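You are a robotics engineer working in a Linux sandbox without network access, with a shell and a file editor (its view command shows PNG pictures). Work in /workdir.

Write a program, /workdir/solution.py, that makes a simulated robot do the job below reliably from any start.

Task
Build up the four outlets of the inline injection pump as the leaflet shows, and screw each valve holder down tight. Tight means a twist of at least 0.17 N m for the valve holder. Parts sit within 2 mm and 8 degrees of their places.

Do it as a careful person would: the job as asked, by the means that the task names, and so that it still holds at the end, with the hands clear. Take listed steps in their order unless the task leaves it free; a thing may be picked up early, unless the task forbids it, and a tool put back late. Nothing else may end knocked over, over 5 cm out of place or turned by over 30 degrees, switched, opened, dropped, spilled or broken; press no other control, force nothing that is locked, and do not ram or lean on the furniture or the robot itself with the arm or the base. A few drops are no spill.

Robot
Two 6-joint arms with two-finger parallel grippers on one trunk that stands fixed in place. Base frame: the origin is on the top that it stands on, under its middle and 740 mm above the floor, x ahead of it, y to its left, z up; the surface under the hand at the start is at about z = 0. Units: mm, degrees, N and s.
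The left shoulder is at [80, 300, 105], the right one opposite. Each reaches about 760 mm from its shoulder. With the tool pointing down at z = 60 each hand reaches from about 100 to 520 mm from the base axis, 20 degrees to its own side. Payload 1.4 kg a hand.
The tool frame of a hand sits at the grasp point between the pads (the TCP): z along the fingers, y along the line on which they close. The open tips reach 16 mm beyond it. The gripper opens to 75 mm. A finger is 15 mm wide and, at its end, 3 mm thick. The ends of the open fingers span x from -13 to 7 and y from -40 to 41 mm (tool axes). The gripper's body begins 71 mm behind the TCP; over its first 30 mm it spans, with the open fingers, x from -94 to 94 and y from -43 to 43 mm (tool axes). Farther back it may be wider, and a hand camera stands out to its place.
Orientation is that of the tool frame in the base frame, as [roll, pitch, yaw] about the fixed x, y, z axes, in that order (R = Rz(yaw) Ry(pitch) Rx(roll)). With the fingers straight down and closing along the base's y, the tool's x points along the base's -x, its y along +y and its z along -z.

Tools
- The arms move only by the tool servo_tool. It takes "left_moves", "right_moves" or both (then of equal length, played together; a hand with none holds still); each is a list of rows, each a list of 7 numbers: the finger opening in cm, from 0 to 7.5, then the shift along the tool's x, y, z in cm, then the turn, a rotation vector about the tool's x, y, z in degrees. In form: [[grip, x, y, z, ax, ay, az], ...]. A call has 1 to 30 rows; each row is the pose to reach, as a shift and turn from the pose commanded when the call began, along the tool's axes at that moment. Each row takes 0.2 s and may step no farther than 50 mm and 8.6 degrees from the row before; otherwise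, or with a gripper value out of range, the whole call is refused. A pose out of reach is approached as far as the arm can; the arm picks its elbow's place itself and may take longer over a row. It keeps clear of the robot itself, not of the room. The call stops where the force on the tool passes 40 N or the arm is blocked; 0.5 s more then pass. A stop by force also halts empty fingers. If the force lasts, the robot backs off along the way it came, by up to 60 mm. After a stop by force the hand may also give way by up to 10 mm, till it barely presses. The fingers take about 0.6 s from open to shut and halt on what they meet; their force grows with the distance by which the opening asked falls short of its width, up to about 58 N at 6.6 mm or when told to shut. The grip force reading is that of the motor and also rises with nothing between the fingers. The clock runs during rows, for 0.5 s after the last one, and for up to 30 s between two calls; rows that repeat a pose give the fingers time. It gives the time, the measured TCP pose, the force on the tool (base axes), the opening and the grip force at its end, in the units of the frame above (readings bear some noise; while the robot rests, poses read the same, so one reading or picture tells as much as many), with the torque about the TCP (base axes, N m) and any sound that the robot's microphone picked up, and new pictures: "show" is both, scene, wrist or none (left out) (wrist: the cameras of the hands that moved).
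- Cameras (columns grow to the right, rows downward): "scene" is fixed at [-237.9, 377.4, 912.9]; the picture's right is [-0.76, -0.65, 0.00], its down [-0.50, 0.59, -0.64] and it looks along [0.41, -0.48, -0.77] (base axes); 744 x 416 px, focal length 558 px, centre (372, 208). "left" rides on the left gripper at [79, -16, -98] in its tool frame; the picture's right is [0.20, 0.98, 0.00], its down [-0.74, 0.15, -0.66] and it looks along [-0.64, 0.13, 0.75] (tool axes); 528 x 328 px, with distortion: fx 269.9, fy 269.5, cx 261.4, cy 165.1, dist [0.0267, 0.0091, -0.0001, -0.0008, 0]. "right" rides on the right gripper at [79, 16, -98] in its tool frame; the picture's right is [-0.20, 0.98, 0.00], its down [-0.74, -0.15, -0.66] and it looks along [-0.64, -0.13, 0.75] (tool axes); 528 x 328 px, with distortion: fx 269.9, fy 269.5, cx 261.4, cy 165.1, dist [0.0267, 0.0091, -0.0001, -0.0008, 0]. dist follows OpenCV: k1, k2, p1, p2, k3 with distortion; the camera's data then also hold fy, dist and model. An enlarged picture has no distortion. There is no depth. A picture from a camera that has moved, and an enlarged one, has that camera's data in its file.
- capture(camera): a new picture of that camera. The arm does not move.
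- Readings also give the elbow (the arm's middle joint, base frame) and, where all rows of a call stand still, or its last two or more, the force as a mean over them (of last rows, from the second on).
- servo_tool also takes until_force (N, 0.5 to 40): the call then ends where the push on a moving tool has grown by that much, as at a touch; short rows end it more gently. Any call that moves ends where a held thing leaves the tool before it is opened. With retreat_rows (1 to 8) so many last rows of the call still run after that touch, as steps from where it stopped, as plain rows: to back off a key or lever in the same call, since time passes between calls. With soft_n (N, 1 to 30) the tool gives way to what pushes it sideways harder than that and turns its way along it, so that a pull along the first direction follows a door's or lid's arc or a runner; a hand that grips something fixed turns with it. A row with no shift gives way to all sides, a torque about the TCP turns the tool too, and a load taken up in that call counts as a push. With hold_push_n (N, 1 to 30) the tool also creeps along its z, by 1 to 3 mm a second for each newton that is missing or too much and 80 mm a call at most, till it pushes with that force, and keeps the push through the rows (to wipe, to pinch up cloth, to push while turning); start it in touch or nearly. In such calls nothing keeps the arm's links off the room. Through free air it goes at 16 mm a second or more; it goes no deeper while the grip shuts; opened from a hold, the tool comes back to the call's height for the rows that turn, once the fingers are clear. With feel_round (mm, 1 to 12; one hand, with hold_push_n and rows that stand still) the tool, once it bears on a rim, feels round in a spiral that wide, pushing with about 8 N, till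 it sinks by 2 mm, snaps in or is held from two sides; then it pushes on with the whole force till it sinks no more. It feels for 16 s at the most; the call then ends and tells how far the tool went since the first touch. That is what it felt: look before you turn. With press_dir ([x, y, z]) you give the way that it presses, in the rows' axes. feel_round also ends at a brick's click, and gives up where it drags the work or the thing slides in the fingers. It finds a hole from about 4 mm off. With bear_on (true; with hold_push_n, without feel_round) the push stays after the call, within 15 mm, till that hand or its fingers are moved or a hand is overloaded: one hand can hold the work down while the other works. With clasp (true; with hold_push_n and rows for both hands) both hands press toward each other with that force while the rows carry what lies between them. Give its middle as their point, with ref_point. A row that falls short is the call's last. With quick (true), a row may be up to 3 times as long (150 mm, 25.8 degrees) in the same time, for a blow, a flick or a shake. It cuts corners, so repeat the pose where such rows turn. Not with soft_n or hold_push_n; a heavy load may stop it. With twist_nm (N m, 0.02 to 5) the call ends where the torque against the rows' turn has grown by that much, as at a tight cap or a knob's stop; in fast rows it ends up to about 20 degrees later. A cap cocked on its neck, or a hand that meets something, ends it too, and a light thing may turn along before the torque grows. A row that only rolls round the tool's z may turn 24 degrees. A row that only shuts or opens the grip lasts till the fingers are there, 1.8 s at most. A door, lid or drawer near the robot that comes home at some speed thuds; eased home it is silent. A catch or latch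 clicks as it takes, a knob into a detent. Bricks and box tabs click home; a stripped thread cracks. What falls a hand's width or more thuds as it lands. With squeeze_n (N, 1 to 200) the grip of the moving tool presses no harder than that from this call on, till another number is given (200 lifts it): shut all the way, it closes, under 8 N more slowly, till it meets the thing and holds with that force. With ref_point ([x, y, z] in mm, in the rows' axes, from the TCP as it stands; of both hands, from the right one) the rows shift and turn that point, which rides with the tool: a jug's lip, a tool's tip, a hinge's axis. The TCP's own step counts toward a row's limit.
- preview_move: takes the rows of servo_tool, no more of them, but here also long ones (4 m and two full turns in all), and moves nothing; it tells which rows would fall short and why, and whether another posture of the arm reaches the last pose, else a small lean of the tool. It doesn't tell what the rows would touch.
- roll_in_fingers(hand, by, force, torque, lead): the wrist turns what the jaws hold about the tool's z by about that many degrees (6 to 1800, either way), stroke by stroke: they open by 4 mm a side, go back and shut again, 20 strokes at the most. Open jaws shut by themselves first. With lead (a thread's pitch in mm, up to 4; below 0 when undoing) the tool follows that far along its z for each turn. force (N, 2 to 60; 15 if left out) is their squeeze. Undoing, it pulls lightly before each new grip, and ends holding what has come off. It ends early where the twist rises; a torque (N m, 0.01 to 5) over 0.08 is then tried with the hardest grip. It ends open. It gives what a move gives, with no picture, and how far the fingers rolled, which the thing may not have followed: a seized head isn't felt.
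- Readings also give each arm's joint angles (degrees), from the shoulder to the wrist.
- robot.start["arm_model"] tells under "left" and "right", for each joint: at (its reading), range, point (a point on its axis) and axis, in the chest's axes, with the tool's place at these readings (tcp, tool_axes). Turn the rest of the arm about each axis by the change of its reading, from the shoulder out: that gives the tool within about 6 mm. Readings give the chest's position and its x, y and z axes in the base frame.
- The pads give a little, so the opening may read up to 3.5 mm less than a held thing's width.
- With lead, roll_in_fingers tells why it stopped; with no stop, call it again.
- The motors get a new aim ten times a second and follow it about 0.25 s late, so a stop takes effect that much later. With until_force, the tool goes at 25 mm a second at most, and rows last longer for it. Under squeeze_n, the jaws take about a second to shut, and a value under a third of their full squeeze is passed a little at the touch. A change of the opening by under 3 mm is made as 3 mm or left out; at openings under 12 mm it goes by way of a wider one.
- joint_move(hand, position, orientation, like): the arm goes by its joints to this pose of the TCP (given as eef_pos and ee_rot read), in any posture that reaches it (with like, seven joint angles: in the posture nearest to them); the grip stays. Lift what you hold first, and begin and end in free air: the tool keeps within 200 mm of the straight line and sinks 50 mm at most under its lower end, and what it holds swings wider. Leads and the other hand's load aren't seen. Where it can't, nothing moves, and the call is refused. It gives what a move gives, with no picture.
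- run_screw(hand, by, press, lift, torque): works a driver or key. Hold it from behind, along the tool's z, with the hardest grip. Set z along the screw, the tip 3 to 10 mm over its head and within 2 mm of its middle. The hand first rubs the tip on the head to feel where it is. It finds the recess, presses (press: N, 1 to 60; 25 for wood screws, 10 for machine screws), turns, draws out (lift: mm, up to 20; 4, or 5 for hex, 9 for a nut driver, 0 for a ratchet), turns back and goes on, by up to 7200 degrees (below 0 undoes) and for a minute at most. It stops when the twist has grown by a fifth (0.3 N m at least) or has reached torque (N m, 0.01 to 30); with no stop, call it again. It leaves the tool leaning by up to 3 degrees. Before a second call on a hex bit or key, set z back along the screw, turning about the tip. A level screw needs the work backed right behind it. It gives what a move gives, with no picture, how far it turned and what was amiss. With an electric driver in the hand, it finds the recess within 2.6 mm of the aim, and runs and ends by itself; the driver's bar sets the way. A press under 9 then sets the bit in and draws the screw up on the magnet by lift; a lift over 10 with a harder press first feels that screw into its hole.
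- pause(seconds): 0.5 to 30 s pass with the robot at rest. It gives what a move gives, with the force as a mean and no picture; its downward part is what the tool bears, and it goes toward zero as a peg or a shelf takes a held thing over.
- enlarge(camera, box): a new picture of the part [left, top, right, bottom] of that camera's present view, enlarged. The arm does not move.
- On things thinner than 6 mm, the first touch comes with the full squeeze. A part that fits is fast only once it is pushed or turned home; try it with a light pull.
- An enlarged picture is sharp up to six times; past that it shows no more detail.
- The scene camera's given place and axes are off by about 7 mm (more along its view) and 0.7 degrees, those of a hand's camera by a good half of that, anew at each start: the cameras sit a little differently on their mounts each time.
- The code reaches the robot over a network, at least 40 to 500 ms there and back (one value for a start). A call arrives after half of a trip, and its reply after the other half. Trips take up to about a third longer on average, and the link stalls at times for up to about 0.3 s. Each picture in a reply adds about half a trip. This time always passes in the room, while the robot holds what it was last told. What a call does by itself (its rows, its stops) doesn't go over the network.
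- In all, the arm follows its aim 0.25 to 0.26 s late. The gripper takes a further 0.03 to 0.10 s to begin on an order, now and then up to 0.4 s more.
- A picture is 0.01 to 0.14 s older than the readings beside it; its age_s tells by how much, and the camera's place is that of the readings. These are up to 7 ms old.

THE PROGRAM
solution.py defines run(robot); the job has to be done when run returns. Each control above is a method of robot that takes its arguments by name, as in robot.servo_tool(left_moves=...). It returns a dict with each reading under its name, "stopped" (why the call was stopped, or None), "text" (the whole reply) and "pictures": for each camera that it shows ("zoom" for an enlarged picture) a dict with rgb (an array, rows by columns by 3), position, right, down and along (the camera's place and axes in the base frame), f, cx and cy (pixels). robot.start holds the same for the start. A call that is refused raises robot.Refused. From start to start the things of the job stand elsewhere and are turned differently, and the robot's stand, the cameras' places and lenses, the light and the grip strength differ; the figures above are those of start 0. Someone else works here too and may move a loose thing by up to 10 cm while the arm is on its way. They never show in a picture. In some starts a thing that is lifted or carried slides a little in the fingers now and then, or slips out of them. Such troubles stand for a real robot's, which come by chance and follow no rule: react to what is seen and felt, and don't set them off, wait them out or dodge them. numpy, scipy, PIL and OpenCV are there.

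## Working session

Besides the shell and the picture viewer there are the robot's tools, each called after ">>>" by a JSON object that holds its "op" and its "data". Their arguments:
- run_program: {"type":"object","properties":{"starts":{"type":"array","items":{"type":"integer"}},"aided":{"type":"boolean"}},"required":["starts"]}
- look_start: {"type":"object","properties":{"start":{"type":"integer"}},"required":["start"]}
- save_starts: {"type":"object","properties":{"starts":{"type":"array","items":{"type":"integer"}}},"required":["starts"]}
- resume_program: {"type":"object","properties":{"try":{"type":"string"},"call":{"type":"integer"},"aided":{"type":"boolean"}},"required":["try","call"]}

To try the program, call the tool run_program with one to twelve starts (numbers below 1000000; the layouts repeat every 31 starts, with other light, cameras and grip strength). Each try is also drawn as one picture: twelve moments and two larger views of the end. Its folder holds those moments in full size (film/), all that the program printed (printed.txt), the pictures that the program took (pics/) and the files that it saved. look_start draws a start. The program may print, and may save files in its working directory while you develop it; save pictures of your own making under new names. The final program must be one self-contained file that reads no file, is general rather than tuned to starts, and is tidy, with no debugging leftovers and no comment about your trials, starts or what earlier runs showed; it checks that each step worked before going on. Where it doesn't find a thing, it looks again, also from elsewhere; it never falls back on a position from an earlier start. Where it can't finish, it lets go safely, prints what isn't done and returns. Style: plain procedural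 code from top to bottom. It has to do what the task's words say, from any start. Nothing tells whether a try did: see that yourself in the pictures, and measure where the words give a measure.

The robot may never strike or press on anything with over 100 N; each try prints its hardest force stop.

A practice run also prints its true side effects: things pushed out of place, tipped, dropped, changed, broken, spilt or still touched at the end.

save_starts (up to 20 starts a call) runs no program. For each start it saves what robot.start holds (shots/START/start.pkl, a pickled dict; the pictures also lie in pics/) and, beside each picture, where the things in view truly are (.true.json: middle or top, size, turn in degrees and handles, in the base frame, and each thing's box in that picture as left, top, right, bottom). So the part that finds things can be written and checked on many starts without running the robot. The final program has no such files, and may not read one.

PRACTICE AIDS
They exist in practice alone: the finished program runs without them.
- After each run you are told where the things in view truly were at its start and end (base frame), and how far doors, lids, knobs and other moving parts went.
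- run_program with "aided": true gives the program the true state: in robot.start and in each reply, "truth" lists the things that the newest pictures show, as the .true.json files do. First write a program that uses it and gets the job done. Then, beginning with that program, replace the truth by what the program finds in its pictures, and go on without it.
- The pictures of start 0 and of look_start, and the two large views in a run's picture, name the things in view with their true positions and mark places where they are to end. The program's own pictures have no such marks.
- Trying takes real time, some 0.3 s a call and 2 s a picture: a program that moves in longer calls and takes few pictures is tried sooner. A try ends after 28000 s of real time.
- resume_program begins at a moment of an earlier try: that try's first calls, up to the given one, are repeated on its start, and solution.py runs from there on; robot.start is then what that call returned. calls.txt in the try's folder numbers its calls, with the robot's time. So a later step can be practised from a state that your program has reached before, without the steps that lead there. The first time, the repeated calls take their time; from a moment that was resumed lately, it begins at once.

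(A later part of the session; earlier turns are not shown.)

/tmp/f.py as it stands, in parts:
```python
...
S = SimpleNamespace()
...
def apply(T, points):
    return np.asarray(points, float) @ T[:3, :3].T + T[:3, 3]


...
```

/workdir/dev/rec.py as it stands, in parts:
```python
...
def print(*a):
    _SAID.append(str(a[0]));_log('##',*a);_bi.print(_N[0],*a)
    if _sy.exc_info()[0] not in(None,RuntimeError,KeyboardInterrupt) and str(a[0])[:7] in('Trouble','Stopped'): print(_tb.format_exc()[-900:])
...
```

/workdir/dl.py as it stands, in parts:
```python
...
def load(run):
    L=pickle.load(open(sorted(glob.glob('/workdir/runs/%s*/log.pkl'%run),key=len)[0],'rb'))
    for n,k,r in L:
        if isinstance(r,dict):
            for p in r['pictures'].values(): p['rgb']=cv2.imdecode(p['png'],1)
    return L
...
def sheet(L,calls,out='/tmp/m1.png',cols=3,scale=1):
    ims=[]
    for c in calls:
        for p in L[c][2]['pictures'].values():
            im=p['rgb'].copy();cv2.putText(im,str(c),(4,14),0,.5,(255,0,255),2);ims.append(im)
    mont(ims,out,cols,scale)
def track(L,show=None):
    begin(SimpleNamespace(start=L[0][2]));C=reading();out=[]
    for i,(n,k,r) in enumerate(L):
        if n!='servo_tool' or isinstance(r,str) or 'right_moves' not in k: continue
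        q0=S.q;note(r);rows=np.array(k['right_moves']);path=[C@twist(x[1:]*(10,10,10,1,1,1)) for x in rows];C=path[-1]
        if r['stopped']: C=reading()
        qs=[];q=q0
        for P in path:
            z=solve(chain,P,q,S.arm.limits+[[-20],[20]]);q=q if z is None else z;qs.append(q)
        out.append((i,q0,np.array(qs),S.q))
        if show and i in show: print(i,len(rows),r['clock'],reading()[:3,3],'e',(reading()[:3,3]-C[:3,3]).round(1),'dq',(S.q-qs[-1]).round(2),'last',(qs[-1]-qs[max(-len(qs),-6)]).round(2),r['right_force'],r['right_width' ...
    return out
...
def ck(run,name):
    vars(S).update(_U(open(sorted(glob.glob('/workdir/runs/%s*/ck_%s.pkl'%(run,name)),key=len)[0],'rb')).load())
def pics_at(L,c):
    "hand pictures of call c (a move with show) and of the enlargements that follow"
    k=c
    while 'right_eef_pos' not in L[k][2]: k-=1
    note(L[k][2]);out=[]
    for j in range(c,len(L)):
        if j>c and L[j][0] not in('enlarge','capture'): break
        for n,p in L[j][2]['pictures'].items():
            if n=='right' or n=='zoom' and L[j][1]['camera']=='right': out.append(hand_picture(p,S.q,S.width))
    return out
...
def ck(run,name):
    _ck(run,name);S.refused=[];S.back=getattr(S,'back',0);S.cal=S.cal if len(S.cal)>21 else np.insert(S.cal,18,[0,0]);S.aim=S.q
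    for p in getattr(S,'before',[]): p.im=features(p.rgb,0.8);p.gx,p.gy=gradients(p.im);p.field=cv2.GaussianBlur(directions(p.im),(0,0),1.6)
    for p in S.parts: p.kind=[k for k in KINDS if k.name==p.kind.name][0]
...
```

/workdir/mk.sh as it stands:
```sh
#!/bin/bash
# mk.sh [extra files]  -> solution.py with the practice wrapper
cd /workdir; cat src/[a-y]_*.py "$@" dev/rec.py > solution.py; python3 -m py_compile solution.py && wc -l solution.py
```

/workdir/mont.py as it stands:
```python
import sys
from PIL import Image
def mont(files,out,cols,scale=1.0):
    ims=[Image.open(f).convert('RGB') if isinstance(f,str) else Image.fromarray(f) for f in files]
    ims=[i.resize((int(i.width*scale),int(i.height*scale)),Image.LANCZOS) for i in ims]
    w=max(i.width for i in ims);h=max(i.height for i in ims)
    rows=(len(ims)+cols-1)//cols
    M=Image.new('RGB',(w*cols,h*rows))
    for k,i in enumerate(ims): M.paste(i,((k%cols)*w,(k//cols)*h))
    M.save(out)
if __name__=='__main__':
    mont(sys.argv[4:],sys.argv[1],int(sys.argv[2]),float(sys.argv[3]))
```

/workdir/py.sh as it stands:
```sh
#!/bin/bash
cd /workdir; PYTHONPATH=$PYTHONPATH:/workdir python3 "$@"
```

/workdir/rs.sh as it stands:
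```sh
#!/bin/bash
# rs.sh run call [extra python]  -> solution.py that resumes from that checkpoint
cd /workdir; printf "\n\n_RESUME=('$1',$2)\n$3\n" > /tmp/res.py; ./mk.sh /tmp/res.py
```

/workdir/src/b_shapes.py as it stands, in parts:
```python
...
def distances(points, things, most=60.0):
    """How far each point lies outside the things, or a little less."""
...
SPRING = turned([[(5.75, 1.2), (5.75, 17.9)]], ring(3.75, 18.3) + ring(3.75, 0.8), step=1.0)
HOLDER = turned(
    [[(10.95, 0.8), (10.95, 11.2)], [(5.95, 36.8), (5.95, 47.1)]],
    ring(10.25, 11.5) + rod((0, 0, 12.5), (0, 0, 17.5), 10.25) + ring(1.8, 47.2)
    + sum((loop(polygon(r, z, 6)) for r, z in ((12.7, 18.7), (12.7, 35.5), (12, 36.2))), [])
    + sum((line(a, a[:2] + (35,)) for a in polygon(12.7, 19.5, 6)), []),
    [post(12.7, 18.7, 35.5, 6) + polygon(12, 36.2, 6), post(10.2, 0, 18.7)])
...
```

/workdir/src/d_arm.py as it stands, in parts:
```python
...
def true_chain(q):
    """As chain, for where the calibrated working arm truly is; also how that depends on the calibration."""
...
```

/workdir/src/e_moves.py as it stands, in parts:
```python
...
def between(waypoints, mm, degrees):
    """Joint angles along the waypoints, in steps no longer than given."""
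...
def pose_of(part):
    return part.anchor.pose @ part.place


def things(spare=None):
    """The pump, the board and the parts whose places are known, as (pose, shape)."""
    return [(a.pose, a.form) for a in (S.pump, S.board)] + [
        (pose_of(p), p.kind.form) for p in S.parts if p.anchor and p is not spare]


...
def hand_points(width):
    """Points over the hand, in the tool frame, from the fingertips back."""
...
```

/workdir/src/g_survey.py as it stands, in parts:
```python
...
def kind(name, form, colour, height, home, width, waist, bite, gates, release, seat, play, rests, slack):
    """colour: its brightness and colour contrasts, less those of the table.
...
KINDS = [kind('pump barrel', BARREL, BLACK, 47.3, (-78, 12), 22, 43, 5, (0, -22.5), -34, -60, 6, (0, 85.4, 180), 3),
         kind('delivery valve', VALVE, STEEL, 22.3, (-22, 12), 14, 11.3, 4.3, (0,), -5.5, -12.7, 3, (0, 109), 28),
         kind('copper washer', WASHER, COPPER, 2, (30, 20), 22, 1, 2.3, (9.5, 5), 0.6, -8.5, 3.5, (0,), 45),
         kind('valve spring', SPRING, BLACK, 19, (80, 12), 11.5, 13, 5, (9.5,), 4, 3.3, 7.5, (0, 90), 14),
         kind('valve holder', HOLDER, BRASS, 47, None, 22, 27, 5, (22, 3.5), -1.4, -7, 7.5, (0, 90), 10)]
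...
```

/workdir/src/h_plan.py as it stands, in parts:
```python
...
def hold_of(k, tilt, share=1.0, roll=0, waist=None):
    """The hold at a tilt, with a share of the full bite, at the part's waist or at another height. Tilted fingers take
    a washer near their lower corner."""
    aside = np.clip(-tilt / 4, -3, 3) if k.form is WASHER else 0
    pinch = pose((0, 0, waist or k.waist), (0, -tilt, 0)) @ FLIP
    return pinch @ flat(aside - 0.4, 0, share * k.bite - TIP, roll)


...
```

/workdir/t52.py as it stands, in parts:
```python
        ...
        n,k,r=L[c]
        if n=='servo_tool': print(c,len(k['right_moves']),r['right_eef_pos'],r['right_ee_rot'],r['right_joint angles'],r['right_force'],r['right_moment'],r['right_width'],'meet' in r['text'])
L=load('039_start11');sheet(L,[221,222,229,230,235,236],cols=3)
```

```bash
cd /workdir; grep -v "locate\| turn \|watch" runs/050_start35/detail.txt | awk '$1>=560' | cut -c1-160
```

```text
 561     foot [-0.7 -0.1 11.4] held [ 0.1 -0.1 -0.7  0.1  0.4 -0. ] 0.92 [1.1, 0.2, 0.4] 21.0
 563     foot [-1.  -0.5  6.4] held [ 0.1 -0.1 -0.7  0.1 -0.3 -0. ] 0.93 [0.2, -0.2, 0.7] 21.0
 567     foot [0.5 0.7 7.2] held [ 0.1 -0.1 -0.7  0.1 -0.2 -0. ] 0.93 [-0.1, 0.1, 0.8] 21.0
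 570     foot [-0.1 -0.1  7.1] held [ 0.1 -0.1 -0.7  0.  -0.1 -0. ] 0.93 [1.3, -0.5, 0.6] 21.0
 572     foot [-0.2 -0.4  1.2] held [-0.1 -0.1 -0.6  0.1 -3.  -0. ] 0.92 [1.4, -0.7, 0.0] 21.0
 574 ck
 578     washer height 0.0
 578   SITS copper washer 0 clock 1065.4
 578 ck
 584 PLAN valve spring bore 3 (265.9 -332.7 12.3 lean 0 head -109) ('tilt', 8, 'yaw', 160, 11.5) cpu 1.6
 603   taken [-0.1 -0.1  0.1 -0.  -0.3 -1.4] 10.6
 608     HOLD CHANGED [ 0.6 -0.  -0.8 -0.2  0.   0. ] [-0.2 -0.1  0.2  0.2 -0.3  0. ] 0.15
 611     foot [-0.1  1.2 12.8] held [-0.3 -0.2  0.1  0.  -0.1 -0. ] 0.52 [0.4, -1.2, 0.2] 10.6
 615     foot [-0.2 -0.1 11.6] held [-0.1 -0.4  0.3  0.4 -0.4 -0. ] 0.28 [0.2, -0.1, -0.1] 10.6
 617     foot [-0.2 -0.3  6.7] held [ 0.  -0.2 -0.2 -0.   0.3 -0. ] 0.52 [-0.3, 0.5, -0.3] 10.6
 620 ck
 624     sits [-0.  -0.1  0.3  0.1 -0.1 -0. ] 0.77 194
 624   SITS valve spring 3 clock 1137.5
 624 ck
 626 PLAN valve spring bore 2 (308.6 -347.2 12.4 lean 0 head -109) ('tilt', 0, 'yaw', 150, 11.5) cpu 1.0
 638   taken [-0.3 -0.1 -0.1 -0.  -0.1 -0.6] 10.4
 645     foot [ 0.7 -0.  12. ] held [ 0.3 -0.2 -0.6 -0.   1.   0. ] 0.67 [-1.1, 0.7, -1.3] 10.4
 647     foot [ 0.3 -0.5  6.9] held [ 0.1 -0.1 -0.5 -0.   1.3 -0. ] 0.72 [-0.1, -0.6, 0.1] 10.4
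 650 ck
 655     sits [-0.1  0.   1.8 -0.2  0.2  0. ] 0.74 196
 655   SITS valve spring 2 clock 1190.6
 655 ck
 655 PLAN valve spring bore 1 (351.3 -361.6 12.4 lean 0 head -109) ('tilt', 0, 'yaw', 100, 11.5) cpu 0.6
 667   taken [-0.4 -0.   0.3 -0.1 -0.1 -0.8] 10.7
 675     foot [-0.6 -0.1 11.9] held [ 0.3 -0.2 -0.6  0.1  1.6 -0. ] 0.68 [0.1, 0.6, 0.1] 10.7
 677     foot [-0.1  0.7  6.7] held [ 0.2 -0.2 -0.5  0.2  1.7 -0. ] 0.68 [-0.6, 0.6, 0.2] 10.7
 680 ck
 684     sits [-0.2  0.7  0.8  0.8  0.   0. ] 0.71 196
 684   SITS valve spring 1 clock 1241.6
 684 ck
 684 PLAN valve spring bore 0 (393.9 -376.1 12.4 lean 0 head -109) ('tilt', 0, 'yaw', 100, 11.5) cpu 0.6
 698   taken [ 0.  -0.1  0.5 -0.2 -0.1 -0.5] 10.7
 706     foot [ 0.6 -1.1 12.2] held [ 0.4 -0.1 -0.6  0.1  1.1 -0. ] 0.64 [-1.0, 0.3, 0.1] 10.7
 710     foot [ 0.1  0.1 12.2] held [ 0.4 -0.2 -0.6  0.1  1.5 -0. ] 0.66 [-0.3, -0.5, -0.1] 10.7
 712     foot [-0.4 -0.6  5.4] held [ 0.3 -0.2 -0.4  0.2  1.4  0. ] 0.67 [1.4, -0.6, 1.0] 10.7
 715 ck
 719     sits [-1.   0.  -1.   1.3  1.4  0. ] 0.64 174
 719   SITS valve spring 0 clock 1299.7
 719 ck
 723     sits [-0.1 -0.2 -0.1  0.1 -0.3 -0. ] 0.75 196
 723   SITS valve spring 3 clock 1305.2
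 733 PLAN valve holder bore 3 (156.8 -460.8 -0.1 lean 0 head 28) ('tilt', 16, 'yaw', -120, 22) cpu 2.2
 744   taken [ 0.5 -0.1  0.6 -0.2 -0.   0.8] 21.8
 752     foot [ 0.2 -0.2 23.3] held [ 0.5 -0.2 -0.6  0.1  0.9 -0.3] 0.76 [-0.8, 0.2, -0.8] 21.8
 754     foot [-0.4 -0.6 17. ] held [ 0.5 -0.2 -0.5  0.1  0.9 -0.5] 0.75 [0.4, -1.8, -0.5] 21.8
 758     foot [ 0.5 -0.1  5.6] held [ 0.4 -0.1 -0.5  0.1  1.  -0.5] 0.74 [0.9, 0.3, 0.4] 21.8
 760     foot [-0.1 -0.1 -0.8] held [ 0.4 -0.1 -0.5 -0.   0.1 -0.5] 0.71 [1.3, -1.1, -1.9] 21.8
 763 ck
 766    holder [ -1.6 -35.3]
 772    holder [ -1.9 -25.4]
 790    holder [ -3.9 -25.7]
 813    holder [ -6.4 -30.1]
 820    [stopped: stopped in row 4 (right hand): the torque grew by the amount asked; the commanded pose is now the measured one]
 824   TIGHT 3 1538.8
 824 ck
 828     sits [-0.2 -0.   1.5 -0.3  0.2  0. ] 0.75 196
 828   SITS valve spring 2 clock 1547.6
 832 PLAN valve holder bore 2 (113.7 -524.0 1.0 lean 0 head 17) ('tilt', 12, 'yaw', -120, 22) cpu 1.4
 844   taken [0.4 0.  0.7 0.3 0.1 0.4] 21.8
 852     foot [-0.1  0.7 25. ] held [ 0.3 -0.1 -0.4  0.   0.7 -0.2] 0.76 [-1.0, 0.7, -2.5] 21.8
 854     foot [ 0.   0.6 18.8] held [ 0.2 -0.1 -0.3 -0.   0.7 -0.3] 0.75 [1.1, -0.6, -1.7] 21.8
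 857     foot [ 0.3 -0.6  5.7] held [ 0.1 -0.  -0.3  0.1  0.8 -0.3] 0.74 [0.2, -0.4, -1.7] 21.8
 859     foot [-0.3 -0.6 -0.3] held [ 0.  -0.1 -0.3 -0.1 -0.7 -0.7] 0.69 [1.1, -1.6, -0.1] 21.8
 862 ck
 865    holder [ -1.9 -41.3]
 871    holder [ -2.3 -31.1]
 889    holder [ -4.3 -31.2]
 911    holder [ -6.8 -31.1]
 917   TIGHT 2 1767.5
 917 ck
 921     sits [-0.2  0.7  0.8  0.9  0.3 -0. ] 0.7 196
 921   SITS valve spring 1 clock 1772.9
 923 PLAN valve holder bore 1 (161.9 -511.4 0.3 lean 1 head 42) ('tilt', 8, 'yaw', -120, 22) cpu 1.2
 934   taken [ 0.1 -0.2  0.2  0.   0.4  0.3] 21.8
 941     foot [ 0.2  0.7 24.3] held [ 0.3 -0.1 -0.4  0.1  0.5 -0.2] 0.72 [-0.9, 0.4, -1.1] 21.8
 943     foot [-0.3  0.  18.2] held [ 0.2 -0.  -0.3 -0.   0.5 -0.2] 0.7 [1.3, -0.1, 0.0] 21.8
 946     foot [0.7 0.  6.1] held [ 0.1 -0.  -0.3  0.1  0.5 -0.2] 0.71 [0.3, 0.7, -0.6] 21.8
 948     foot [ 0.  -0.4  0.1] held [-0.3  0.1 -0.3  0.5 -0.  -0.7] 0.69 [-0.3, -0.9, 0.1] 21.8
 951 ck
 955    holder [ -1.8 -55.1]
 962    holder [ -2.6 -54.5]
 984    holder [ -5.6 -54.7]
 998    [stopped: stopped in row 10 (right hand): the torque grew by the amount asked; the commanded pose is now the measured one]
1002   TIGHT 1 1975.7
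1002 ck
1006     sits [-1.  -0.  -1.8  1.3  0.9  0. ] 0.61 168
1006   SITS valve spring 0 clock 1982.9
1006 PLAN valve holder bore 0 (182.1 -557.0 0.4 lean 0 head 3) ('tilt', 8, 'yaw', -120, 22) cpu 2.0
1050   taken [ 2.1 -0.5 -1.8 -0.7 -0.6  0.1] 21.8
1061     foot [-0.5  1.2 22.7] held [ 0.2 -0.  -0.3  0.1  0.4  0. ] 0.69 [-0.5, 0.5, -1.3] 21.8
1066     foot [ 0.3  0.2 24.6] held [ 0.2  0.  -0.3  0.1  0.4  0. ] 0.69 [-0.3, 0.5, -1.6] 21.8
1068     foot [-1.1 -1.1 18.5] held [ 0.1  0.  -0.2  0.2  0.4  0.1] 0.69 [1.3, -0.8, 0.5] 21.8
1073     foot [ 1.2 -5.6  6.1] held [ 0.   0.  -0.1  0.3  0.5  0. ] 0.69 [-0.2, -0.9, 1.6] 21.8
1079     foot [ 1.1 -5.9  5.8] held [ 0.   0.  -0.1  0.3  0.5  0. ] 0.69 [-1.8, -1.2, 1.2] 21.8
1081     foot [ 1.2 -6.3  5.5] held [ 0.   0.  -0.1  0.3  0.5  0. ] 0.69 [-3.9, -1.2, 10.1] 21.8
1081     stir
1083     foot [ 1.5 -6.7  4.9] held [ 0.   0.  -0.1  0.3  0.4  0.1] 0.67 [-4.9, -2.2, 16.8] 21.8
1088     foot [ 1.4 -6.6  4.9] held [ 0.   0.  -0.1  0.3  0.5  0.1] 0.68 [-5.8, -2.3, 4.0] 21.8
1092     foot [ 0.8 -5.4  6.3] held [-0.   0.  -0.   0.3  0.5  0.1] 0.69 [-7.8, -1.6, 5.3] 21.8
1094     foot [ 1.3 -7.   4.1] held [ 0.   0.  -0.   0.3  0.4  0.1] 0.69 [-7.9, -3.9, 14.1] 21.8
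1094     stir
1096     foot [ 1.2 -7.1  4.1] held [-0.   0.   0.   0.3  0.5  0.1] 0.68 [-7.6, -3.5, 21.2] 21.8
1099    [sound] ['heard: thud']
1101     HOLD CHANGED [-1.2 -0.   0.1  0.   2.5 -0. ] [-0.1 -0.   0.1  0.   2.5 -0. ] 0.7
1101     foot [-3.3  7.1  4.5] held [-0.1 -0.   0.1  0.   2.5 -0. ] 0.7 [-6.3, -2.0, 8.1] 21.8
1105     foot [-2.8  7.7  4.9] held [ 0.1 -0.  -0.1 -0.   0.6  0.1] 0.69 [-4.7, -0.2, 3.1] 21.8
1107     foot [-2.1  5.6  2.6] held [-0.  -0.   0.1 -0.1  1.1  0. ] 0.72 [-5.9, -0.6, 13.3] 21.8
1107     stir
1109     foot [-1.7  5.8  2.5] held [-0.1 -0.   0.2 -0.1  1.5 -0.1] 0.71 [-4.4, 1.0, 13.9] 21.8
1114     foot [-0.9  7.   3.2] held [-0.1 -0.   0.1 -0.1  1.6 -0. ] 0.71 [-3.0, -0.6, 1.9] 21.8
1118     foot [-0.9  8.   4.2] held [-0.   0.   0.1 -0.1  1.6  0.1] 0.7 [-0.4, -0.7, 0.7] 21.8
1120     foot [-0.3  6.3  2.5] held [-0.  -0.   0.1 -0.2  1.8 -0. ] 0.72 [0.5, 0.1, 10.0] 21.8
1120     stir
1122     foot [-0.1  5.8  2.5] held [-0.1  0.   0.2 -0.1  1.6 -0. ] 0.71 [2.6, -1.3, 13.2] 21.8
1128     foot [-0.6 -1.1  4.2] held [-0.1  0.   0.2  0.   1.7  0. ] 0.73 [-0.6, -1.2, -1.5] 21.8
1132     foot [-0.6  0.4  5.9] held [-0.1  0.   0.1  0.1  1.7  0. ] 0.73 [0.4, -0.4, 0.0] 21.8
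1134     foot [ 1.2 -0.2 -0.3] held [-0.2  0.2 -0.2  1.9  0.7 -1.1] 0.72 [0.6, -0.8, 0.8] 21.8
1137 ck
1141    holder [ -1.3 -48. ]
1148    holder [ -2.  -47.2]
1170    holder [ -5.1 -47.2]
1183    [stopped: stopped in row 11 (right hand): the torque grew by the amount asked; the commanded pose is now the measured one]
1187   TIGHT 0 2352.6
1187 ck
1190 ## clock 2358.2 pics 480 real s 3601 cpu 162
```

```bash
cd /workdir && awk '$1>=1002 && $1<=1062' runs/050_start35/detail.txt | cut -c1-160; cat > /tmp/a.py <<'E'
from dl import *
L=load('050_start35')
cs=[c for c in list(range(700,720))+list(range(1003,1007))+list(range(1051,1136)) if L[c][2]['pictures'].get('zoom') is not None]
print(cs)
sheet(L,cs[:9]+[cs[k] for k in (9,10,11,12,13,16,18,19,20,-2,-1)],'/tmp/m1.png',4,.6)
E
./py.sh /tmp/a.py
```

```text
1002   TIGHT 1 1975.7
1002 ck
1006     sits [-1.  -0.  -1.8  1.3  0.9  0. ] 0.61 168
1006   SITS valve spring 0 clock 1982.9
1006 PLAN valve holder bore 0 (182.1 -557.0 0.4 lean 0 head 3) ('tilt', 8, 'yaw', -120, 22) cpu 2.0
1011     watch [-0.5 -0.8 -1.4 -0.2  0.  -0.8] 0.76 460 err [ -6.6   0.1 -47.2  -0.    0.    0. ]
1019     watch [ 0.2  0.6 -0.5  0.   0.   0.6] 0.79 464 err [ 1.5  1.1 -1.8 -0.7  0.6  0.1]
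1026     watch [-0.1  0.  -0.5 -0.   0.1  0.1] 0.79 464 err [ 1.2  1.2 -1.7 -0.2  0.6  0.3]
1033     watch [-0.3  0.2 -0.5 -0.   0.1  0.2] 0.79 464 err [ 1.3  2.  -1.5 -0.9  0.6  0.3]
1040     watch [-0.9  1.6 -1.6  0.2  0.2 -0.1] 0.79 464 err [ 2.1 -0.1 -1.   0.   0.6  0.1]
1047     watch [-0.4  0.2 -1.1  0.2  0.2  0.2] 0.79 464 err [ 1.2  1.3 -1.1 -0.4  0.6  0.2]
1049     watch [-0.3 -0.   0.4  0.1  0.1 -0.2] 0.72 358 err [ 1.1  1.5 -2.4 -0.5  0.7  0.4]
1050   taken [ 2.1 -0.5 -1.8 -0.7 -0.6  0.1] 21.8
1061     foot [-0.5  1.2 22.7] held [ 0.2 -0.  -0.3  0.1  0.4  0. ] 0.69 [-0.5, 0.5, -1.3] 21.8
[702, 706, 710, 712, 719, 1006, 1054, 1061, 1066, 1068, 1073, 1079, 1081, 1083, 1088, 1092, 1094, 1096, 1101, 1105, 1107, 1109, 1114, 1118, 1120, 1122, 1128, 1132, 1134]
```

View /tmp/m1.png

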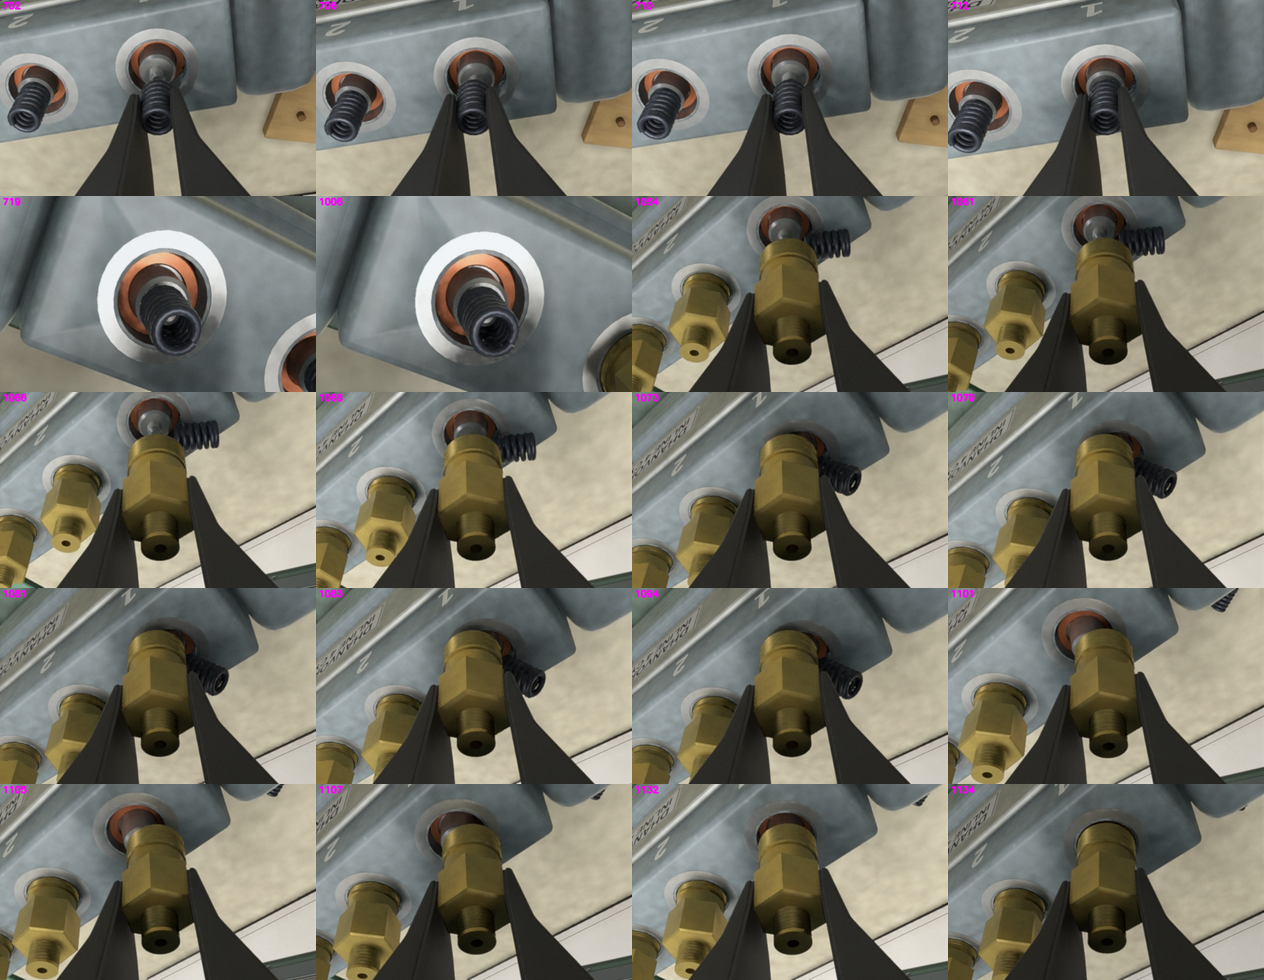

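```bash
cd /workdir && cat > /tmp/a.py <<'E'
from dl import *
L=load('050_start35')
tr=track(L)
ck('050_start35','1002')
sp=[p for p in S.parts if p.bore==0 and p.kind.form is SPRING][0]
hold=hold_of(KINDS[4],8)
for i,q0,qs,q1 in tr:
    if 1002<i<1056:
        w=L[i][2]['right_width'];hp=hand_points(w)
        Ts=[true_chain(q)[0] for q in between([q0,*qs],4,4)]
        d=[distances(apply(T,hp),[(pose_of(sp),SPRING)]) for T in Ts];n=np.argmin([x.min() for x in d])
        dp=[distances(apply(T,hp),things()[:1]) for T in Ts];m=np.argmin([x.min() for x in dp])
        dh=min(distances(apply(T@inv(hold),HOLDER.corners),[(pose_of(sp),SPRING)]).min() for T in Ts)
        print(i,len(qs),w,'spring',round(d[n].min(),1),hp[d[n].argmin()].round(),'pump',round(dp[m].min(),1),hp[dp[m].argmin()].round(),'holder',round(dh,1),L[i][2]['right_force'],L[i][2]['right_eef_pos'],L[i][2]['right_ee_rot'])
T=true_chain(tr[[t[0] for t in tr].index(1048)][3])[0]
print(apply(inv(T),apply(pose_of(sp),[(0,0,0),(0,0,19)])).round())
for p in S.parts:
    if p.bore is not None and p.kind.form is HOLDER: print(apply(inv(T),apply(pose_of(p),[(0,0,19),(0,0,47)])).round())
E
./py.sh /tmp/a.py; ./rs.sh 048_start8 $(ls runs/048_start8/ck_[0-9]*.pkl | sed 's/.*ck_//;s/.pkl//' | sort -n | head -1) "def _resumed(): pass"; ls runs/048_start8/ck_[0-9]*.pkl | head -3
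```

```text
1004 18 32.6 spring 24.3 [  2. -16.  18.] pump 42.1 [ -6. -19.  18.] holder 5.2 [0.2, -0.4, 0.1] [253.7, -464.4, 190.4] [166.6, -2.3, 37.4]
1005 6 74.6 spring 31.0 [-6. 37. 18.] pump 36.5 [ -6. -40.  18.] holder 4.1 [-0.2, 1.5, 0.5] [252.9, -464.8, 191.2] [166.1, -2.5, 37.3]
1007 3 33.1 spring 24.9 [  6. -17.  18.] pump 42.0 [ -6. -20.  18.] holder 5.2 [0.2, 0.3, 0.3] [253.0, -464.7, 191.2] [166.1, -2.5, 37.3]
1009 10 33.1 spring 23.4 [ 6. 17. 18.] pump 23.4 [  6.  44. -56.] holder 3.7 [0.4, -0.6, 1.0] [179.8, -560.9, 93.0] [178.4, 9.8, 62.3]
1010 6 33.1 spring 31.8 [ 77.  16. -90.] pump 21.7 [  6.  44. -56.] holder 60.0 [-0.6, 1.0, 0.7] [179.5, -562.6, 91.0] [178.7, 10.0, 62.6]
1012 6 33.1 spring 18.3 [  95.   16. -108.] pump 10.9 [  95.   16. -108.] holder 60.0 [0.8, -0.2, -0.4] [178.7, -564.3, 47.5] [178.7, 10.2, 62.0]
1013 6 33.1 spring 15.6 [  95.   16. -108.] pump 5.5 [  95.   16. -108.] holder 60.0 [-4.2, -3.1, 6.1] [181.9, -563.6, 43.5] [177.8, 9.4, 62.0]
1014 6 33.1 spring 16.3 [  95.   16. -108.] pump 4.1 [  95.   16. -108.] holder 60.0 [-4.0, -3.6, 5.7] [181.7, -563.7, 43.7] [177.6, 9.6, 61.8]
1015 6 33.1 spring 16.8 [  95.   16. -108.] pump 2.9 [  95.   16. -108.] holder 60.0 [-2.8, -1.1, 7.1] [181.4, -563.2, 43.2] [177.9, 9.3, 61.8]
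1016 6 33.1 spring 17.4 [  95.   16. -108.] pump 1.6 [  95.   16. -108.] holder 60.0 [-1.5, -1.4, 8.7] [180.7, -563.7, 43.7] [178.1, 9.7, 61.8]
1017 6 33.1 spring 17.6 [  95.   16. -108.] pump 0.9 [  95.   16. -108.] holder 60.0 [-3.5, -5.5, 10.3] [180.8, -563.3, 43.6] [177.9, 9.6, 61.7]
1020 6 33.1 spring 18.5 [  95.   16. -108.] pump 1.1 [  95.   16. -108.] holder 60.0 [-6.8, -4.8, 12.6] [181.1, -563.2, 43.2] [178.1, 9.6, 61.9]
1021 6 33.1 spring 18.9 [  95.   16. -108.] pump 0.9 [  77.   34. -108.] holder 60.0 [-5.8, -3.6, 10.3] [181.8, -563.0, 42.7] [177.8, 9.4, 62.0]
1022 6 33.1 spring 19.7 [  95.   16. -108.] pump -0.4 [  77.   34. -108.] holder 60.0 [-6.2, -5.5, 15.7] [181.6, -563.0, 42.6] [178.1, 9.5, 62.1]
1023 6 33.1 spring 19.9 [  95.   16. -108.] pump -1.2 [  77.   34. -108.] holder 60.0 [-4.5, -5.0, 14.1] [181.5, -563.4, 43.0] [178.0, 9.7, 62.1]
1024 6 33.1 spring 20.1 [  95.   16. -108.] pump -1.9 [  77.   34. -108.] holder 60.0 [-5.4, -4.8, 14.5] [180.9, -563.1, 43.0] [178.4, 9.6, 62.2]
1027 6 33.1 spring 20.3 [  95.   16. -108.] pump -3.3 [  77.   34. -108.] holder 60.0 [-5.8, -8.9, 20.7] [181.3, -563.6, 43.1] [178.0, 9.9, 62.3]
1028 6 33.1 spring 20.5 [  95.   16. -108.] pump -3.3 [  77.   34. -108.] holder 60.0 [-4.9, -8.2, 20.0] [181.3, -563.1, 42.6] [178.1, 9.6, 62.3]
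1029 6 33.1 spring 20.6 [  95.   16. -108.] pump -2.8 [  77.   34. -108.] holder 60.0 [-5.9, -8.3, 19.5] [181.7, -563.8, 42.8] [177.8, 9.8, 62.3]
1030 6 33.1 spring 20.6 [  95.   16. -108.] pump -2.8 [  77.   34. -108.] holder 60.0 [-6.5, -7.0, 22.6] [181.4, -563.2, 42.4] [178.0, 9.7, 62.3]
1031 6 33.1 spring 20.7 [  95.   16. -108.] pump -2.4 [  77.   34. -108.] holder 60.0 [-6.4, -6.7, 21.2] [181.6, -563.4, 42.3] [177.8, 9.7, 62.3]
1034 6 33.1 spring 21.0 [  95.   16. -108.] pump -1.6 [  77.   34. -108.] holder 60.0 [-7.9, -7.6, 23.5] [181.2, -562.7, 42.0] [178.2, 9.6, 62.4]
1035 6 33.1 spring 20.9 [  95.   16. -108.] pump -1.8 [  77.   34. -108.] holder 60.0 [-7.9, -10.1, 22.7] [181.4, -562.3, 41.4] [178.2, 9.3, 62.4]
1036 6 33.1 spring 21.1 [  95.   16. -108.] pump -1.3 [  77.   34. -108.] holder 60.0 [-7.0, -7.1, 23.1] [180.9, -562.7, 41.9] [178.5, 9.5, 62.4]
1037 6 33.1 spring 21.1 [  95.   16. -108.] pump -1.4 [  77.   34. -108.] holder 60.0 [-8.1, -10.3, 23.7] [180.3, -562.1, 41.4] [178.5, 9.8, 62.4]
1038 6 33.1 spring 21.4 [  95.   16. -108.] pump -1.6 [  77.   34. -108.] holder 60.0 [-5.5, -8.1, 24.8] [179.8, -561.6, 41.1] [178.9, 9.7, 62.7]
1041 6 33.1 spring 21.9 [  95.   16. -108.] pump -1.1 [  77.   34. -108.] holder 60.0 [-6.7, -9.4, 23.9] [180.4, -561.6, 40.3] [178.4, 9.4, 62.4]
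1042 6 33.1 spring 21.7 [  95.   16. -108.] pump -1.2 [  77.   34. -108.] holder 60.0 [-8.4, -8.6, 25.7] [180.3, -561.3, 40.1] [178.7, 9.4, 62.6]
1043 6 33.1 spring 21.8 [  95.   16. -108.] pump -1.1 [  77.   34. -108.] holder 60.0 [-8.9, -9.1, 27.8] [180.5, -561.8, 40.1] [178.2, 9.6, 62.3]
1044 6 33.1 spring 21.7 [  95.   16. -108.] pump -1.2 [  77.   34. -108.] holder 60.0 [-6.9, -7.7, 28.3] [179.6, -561.5, 39.8] [178.7, 9.6, 62.4]
1045 6 33.1 spring 22.0 [  95.   16. -108.] pump -0.9 [  77.   34. -108.] holder 60.0 [-8.3, -8.6, 29.3] [179.7, -561.5, 39.7] [178.7, 9.6, 62.5]
1048 3 21.8 spring 22.5 [  95.   16. -108.] pump 0.2 [  77.   34. -108.] holder 60.0 [-7.5, -8.1, 29.6] [179.6, -561.3, 39.9] [178.9, 9.5, 62.5]
1050 2 21.8 spring 22.2 [  95.   16. -108.] pump -0.1 [  77.   34. -108.] holder 60.0 [1.4, -1.1, 11.4] [175.4, -564.7, 49.0] [-179.1, 12.3, 62.5]
1052 23 21.8 spring 8.9 [-2. 14. 18.] pump 9.4 [  95.   16. -108.] holder -2.9 [-0.2, -0.1, 5.3] [269.6, -466.2, 175.6] [-174.6, 3.6, 153.4]
1053 6 21.8 spring 13.3 [ 6. 14. 18.] pump 34.6 [ 6. 14. 18.] holder -2.1 [-0.6, -0.3, -1.2] [274.3, -466.8, 188.7] [-179.6, 7.7, 152.5]
1055 6 21.8 spring 21.6 [  6. -14.  18.] pump 42.9 [  6. -14.  18.] holder 0.9 [0.2, 0.1, -1.5] [275.0, -466.2, 187.7] [-179.8, 8.3, 152.5]
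[[ 107.   41. -107.]
 [ 104.   41. -126.]]
[[  62.   64. -110.]
 [  58.   64. -138.]]
[[  18.   87. -104.]
 [  14.   87. -132.]]
[[ -26.  110.  -99.]
 [ -30.  110. -127.]]
2220 solution.py
runs/048_start8/ck_362.pkl
runs/048_start8/ck_366.pkl
runs/048_start8/ck_611.pkl
```

>>> {"op": "resume_program", "data": {"try": "050_start35", "call": 1}}

```text
start 35: the program ran to its end; ended at 0 s after 0 calls; force stops 0; side effects: none; picture: runs/051_start35/film.png
truly, at the start (base frame, mm): pump barrel middle [317.0, -184.0, 36.0], turned -109.0 degrees; delivery valve middle [299.0, -237.0, 23.0], turned -109.0 degrees; copper washer middle [282.0, -286.0, 21.0], turned -109.0 degrees; valve spring middle [266.0, -333.0, 22.0], turned -109.0 degrees; pump barrel middle [360.0, -198.0, 36.0], turned -109.0 degrees; delivery valve middle [342.0, -251.0, 23.0], turned -109.0 degrees; copper washer middle [325.0, -300.0, 21.0], turned -109.0 degrees; pump barrel middle [402.0, -212.0, 36.0], turned -109.0 degrees; delivery valve middle [384.0, -265.0, 23.0], turned -109.0 degrees; copper washer middle [368.0, -315.0, 21.0], turned -109.0 degrees; valve spring middle [351.0, -362.0, 22.0], turned -109.0 degrees; pump barrel middle [445.0, -227.0, 36.0], turned -109.0 degrees; delivery valve middle [427.0, -280.0, 23.0], turned -109.0 degrees; copper washer middle [410.0, -329.0, 21.0], turned -109.0 degrees; valve spring middle [394.0, -377.0, 22.0], turned -109.0 degrees; valve holder middle [114.0, -523.0, 24.0], turned -74.0 degrees
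truly, at the end (base frame, mm): pump barrel middle [317.0, -184.0, 36.0], turned -109.0 degrees; delivery valve middle [299.0, -237.0, 23.0], turned -109.0 degrees; copper washer middle [282.0, -286.0, 21.0], turned -109.0 degrees; valve spring middle [266.0, -333.0, 22.0], turned -109.0 degrees; pump barrel middle [360.0, -198.0, 36.0], turned -109.0 degrees; delivery valve middle [342.0, -251.0, 23.0], turned -109.0 degrees; copper washer middle [325.0, -300.0, 21.0], turned -109.0 degrees; pump barrel middle [402.0, -212.0, 36.0], turned -109.0 degrees; delivery valve middle [384.0, -265.0, 23.0], turned -109.0 degrees; copper washer middle [368.0, -315.0, 21.0], turned -109.0 degrees; valve spring middle [351.0, -362.0, 22.0], turned -109.0 degrees; pump barrel middle [445.0, -227.0, 36.0], turned -109.0 degrees; delivery valve middle [427.0, -280.0, 23.0], turned -109.0 degrees; copper washer middle [410.0, -329.0, 21.0], turned -109.0 degrees; valve spring middle [394.0, -377.0, 22.0], turned -109.0 degrees; valve holder middle [114.0, -523.0, 24.0], turned -74.0 degrees
362 clock 0.2 pics 1 real s 0 cpu 1
```

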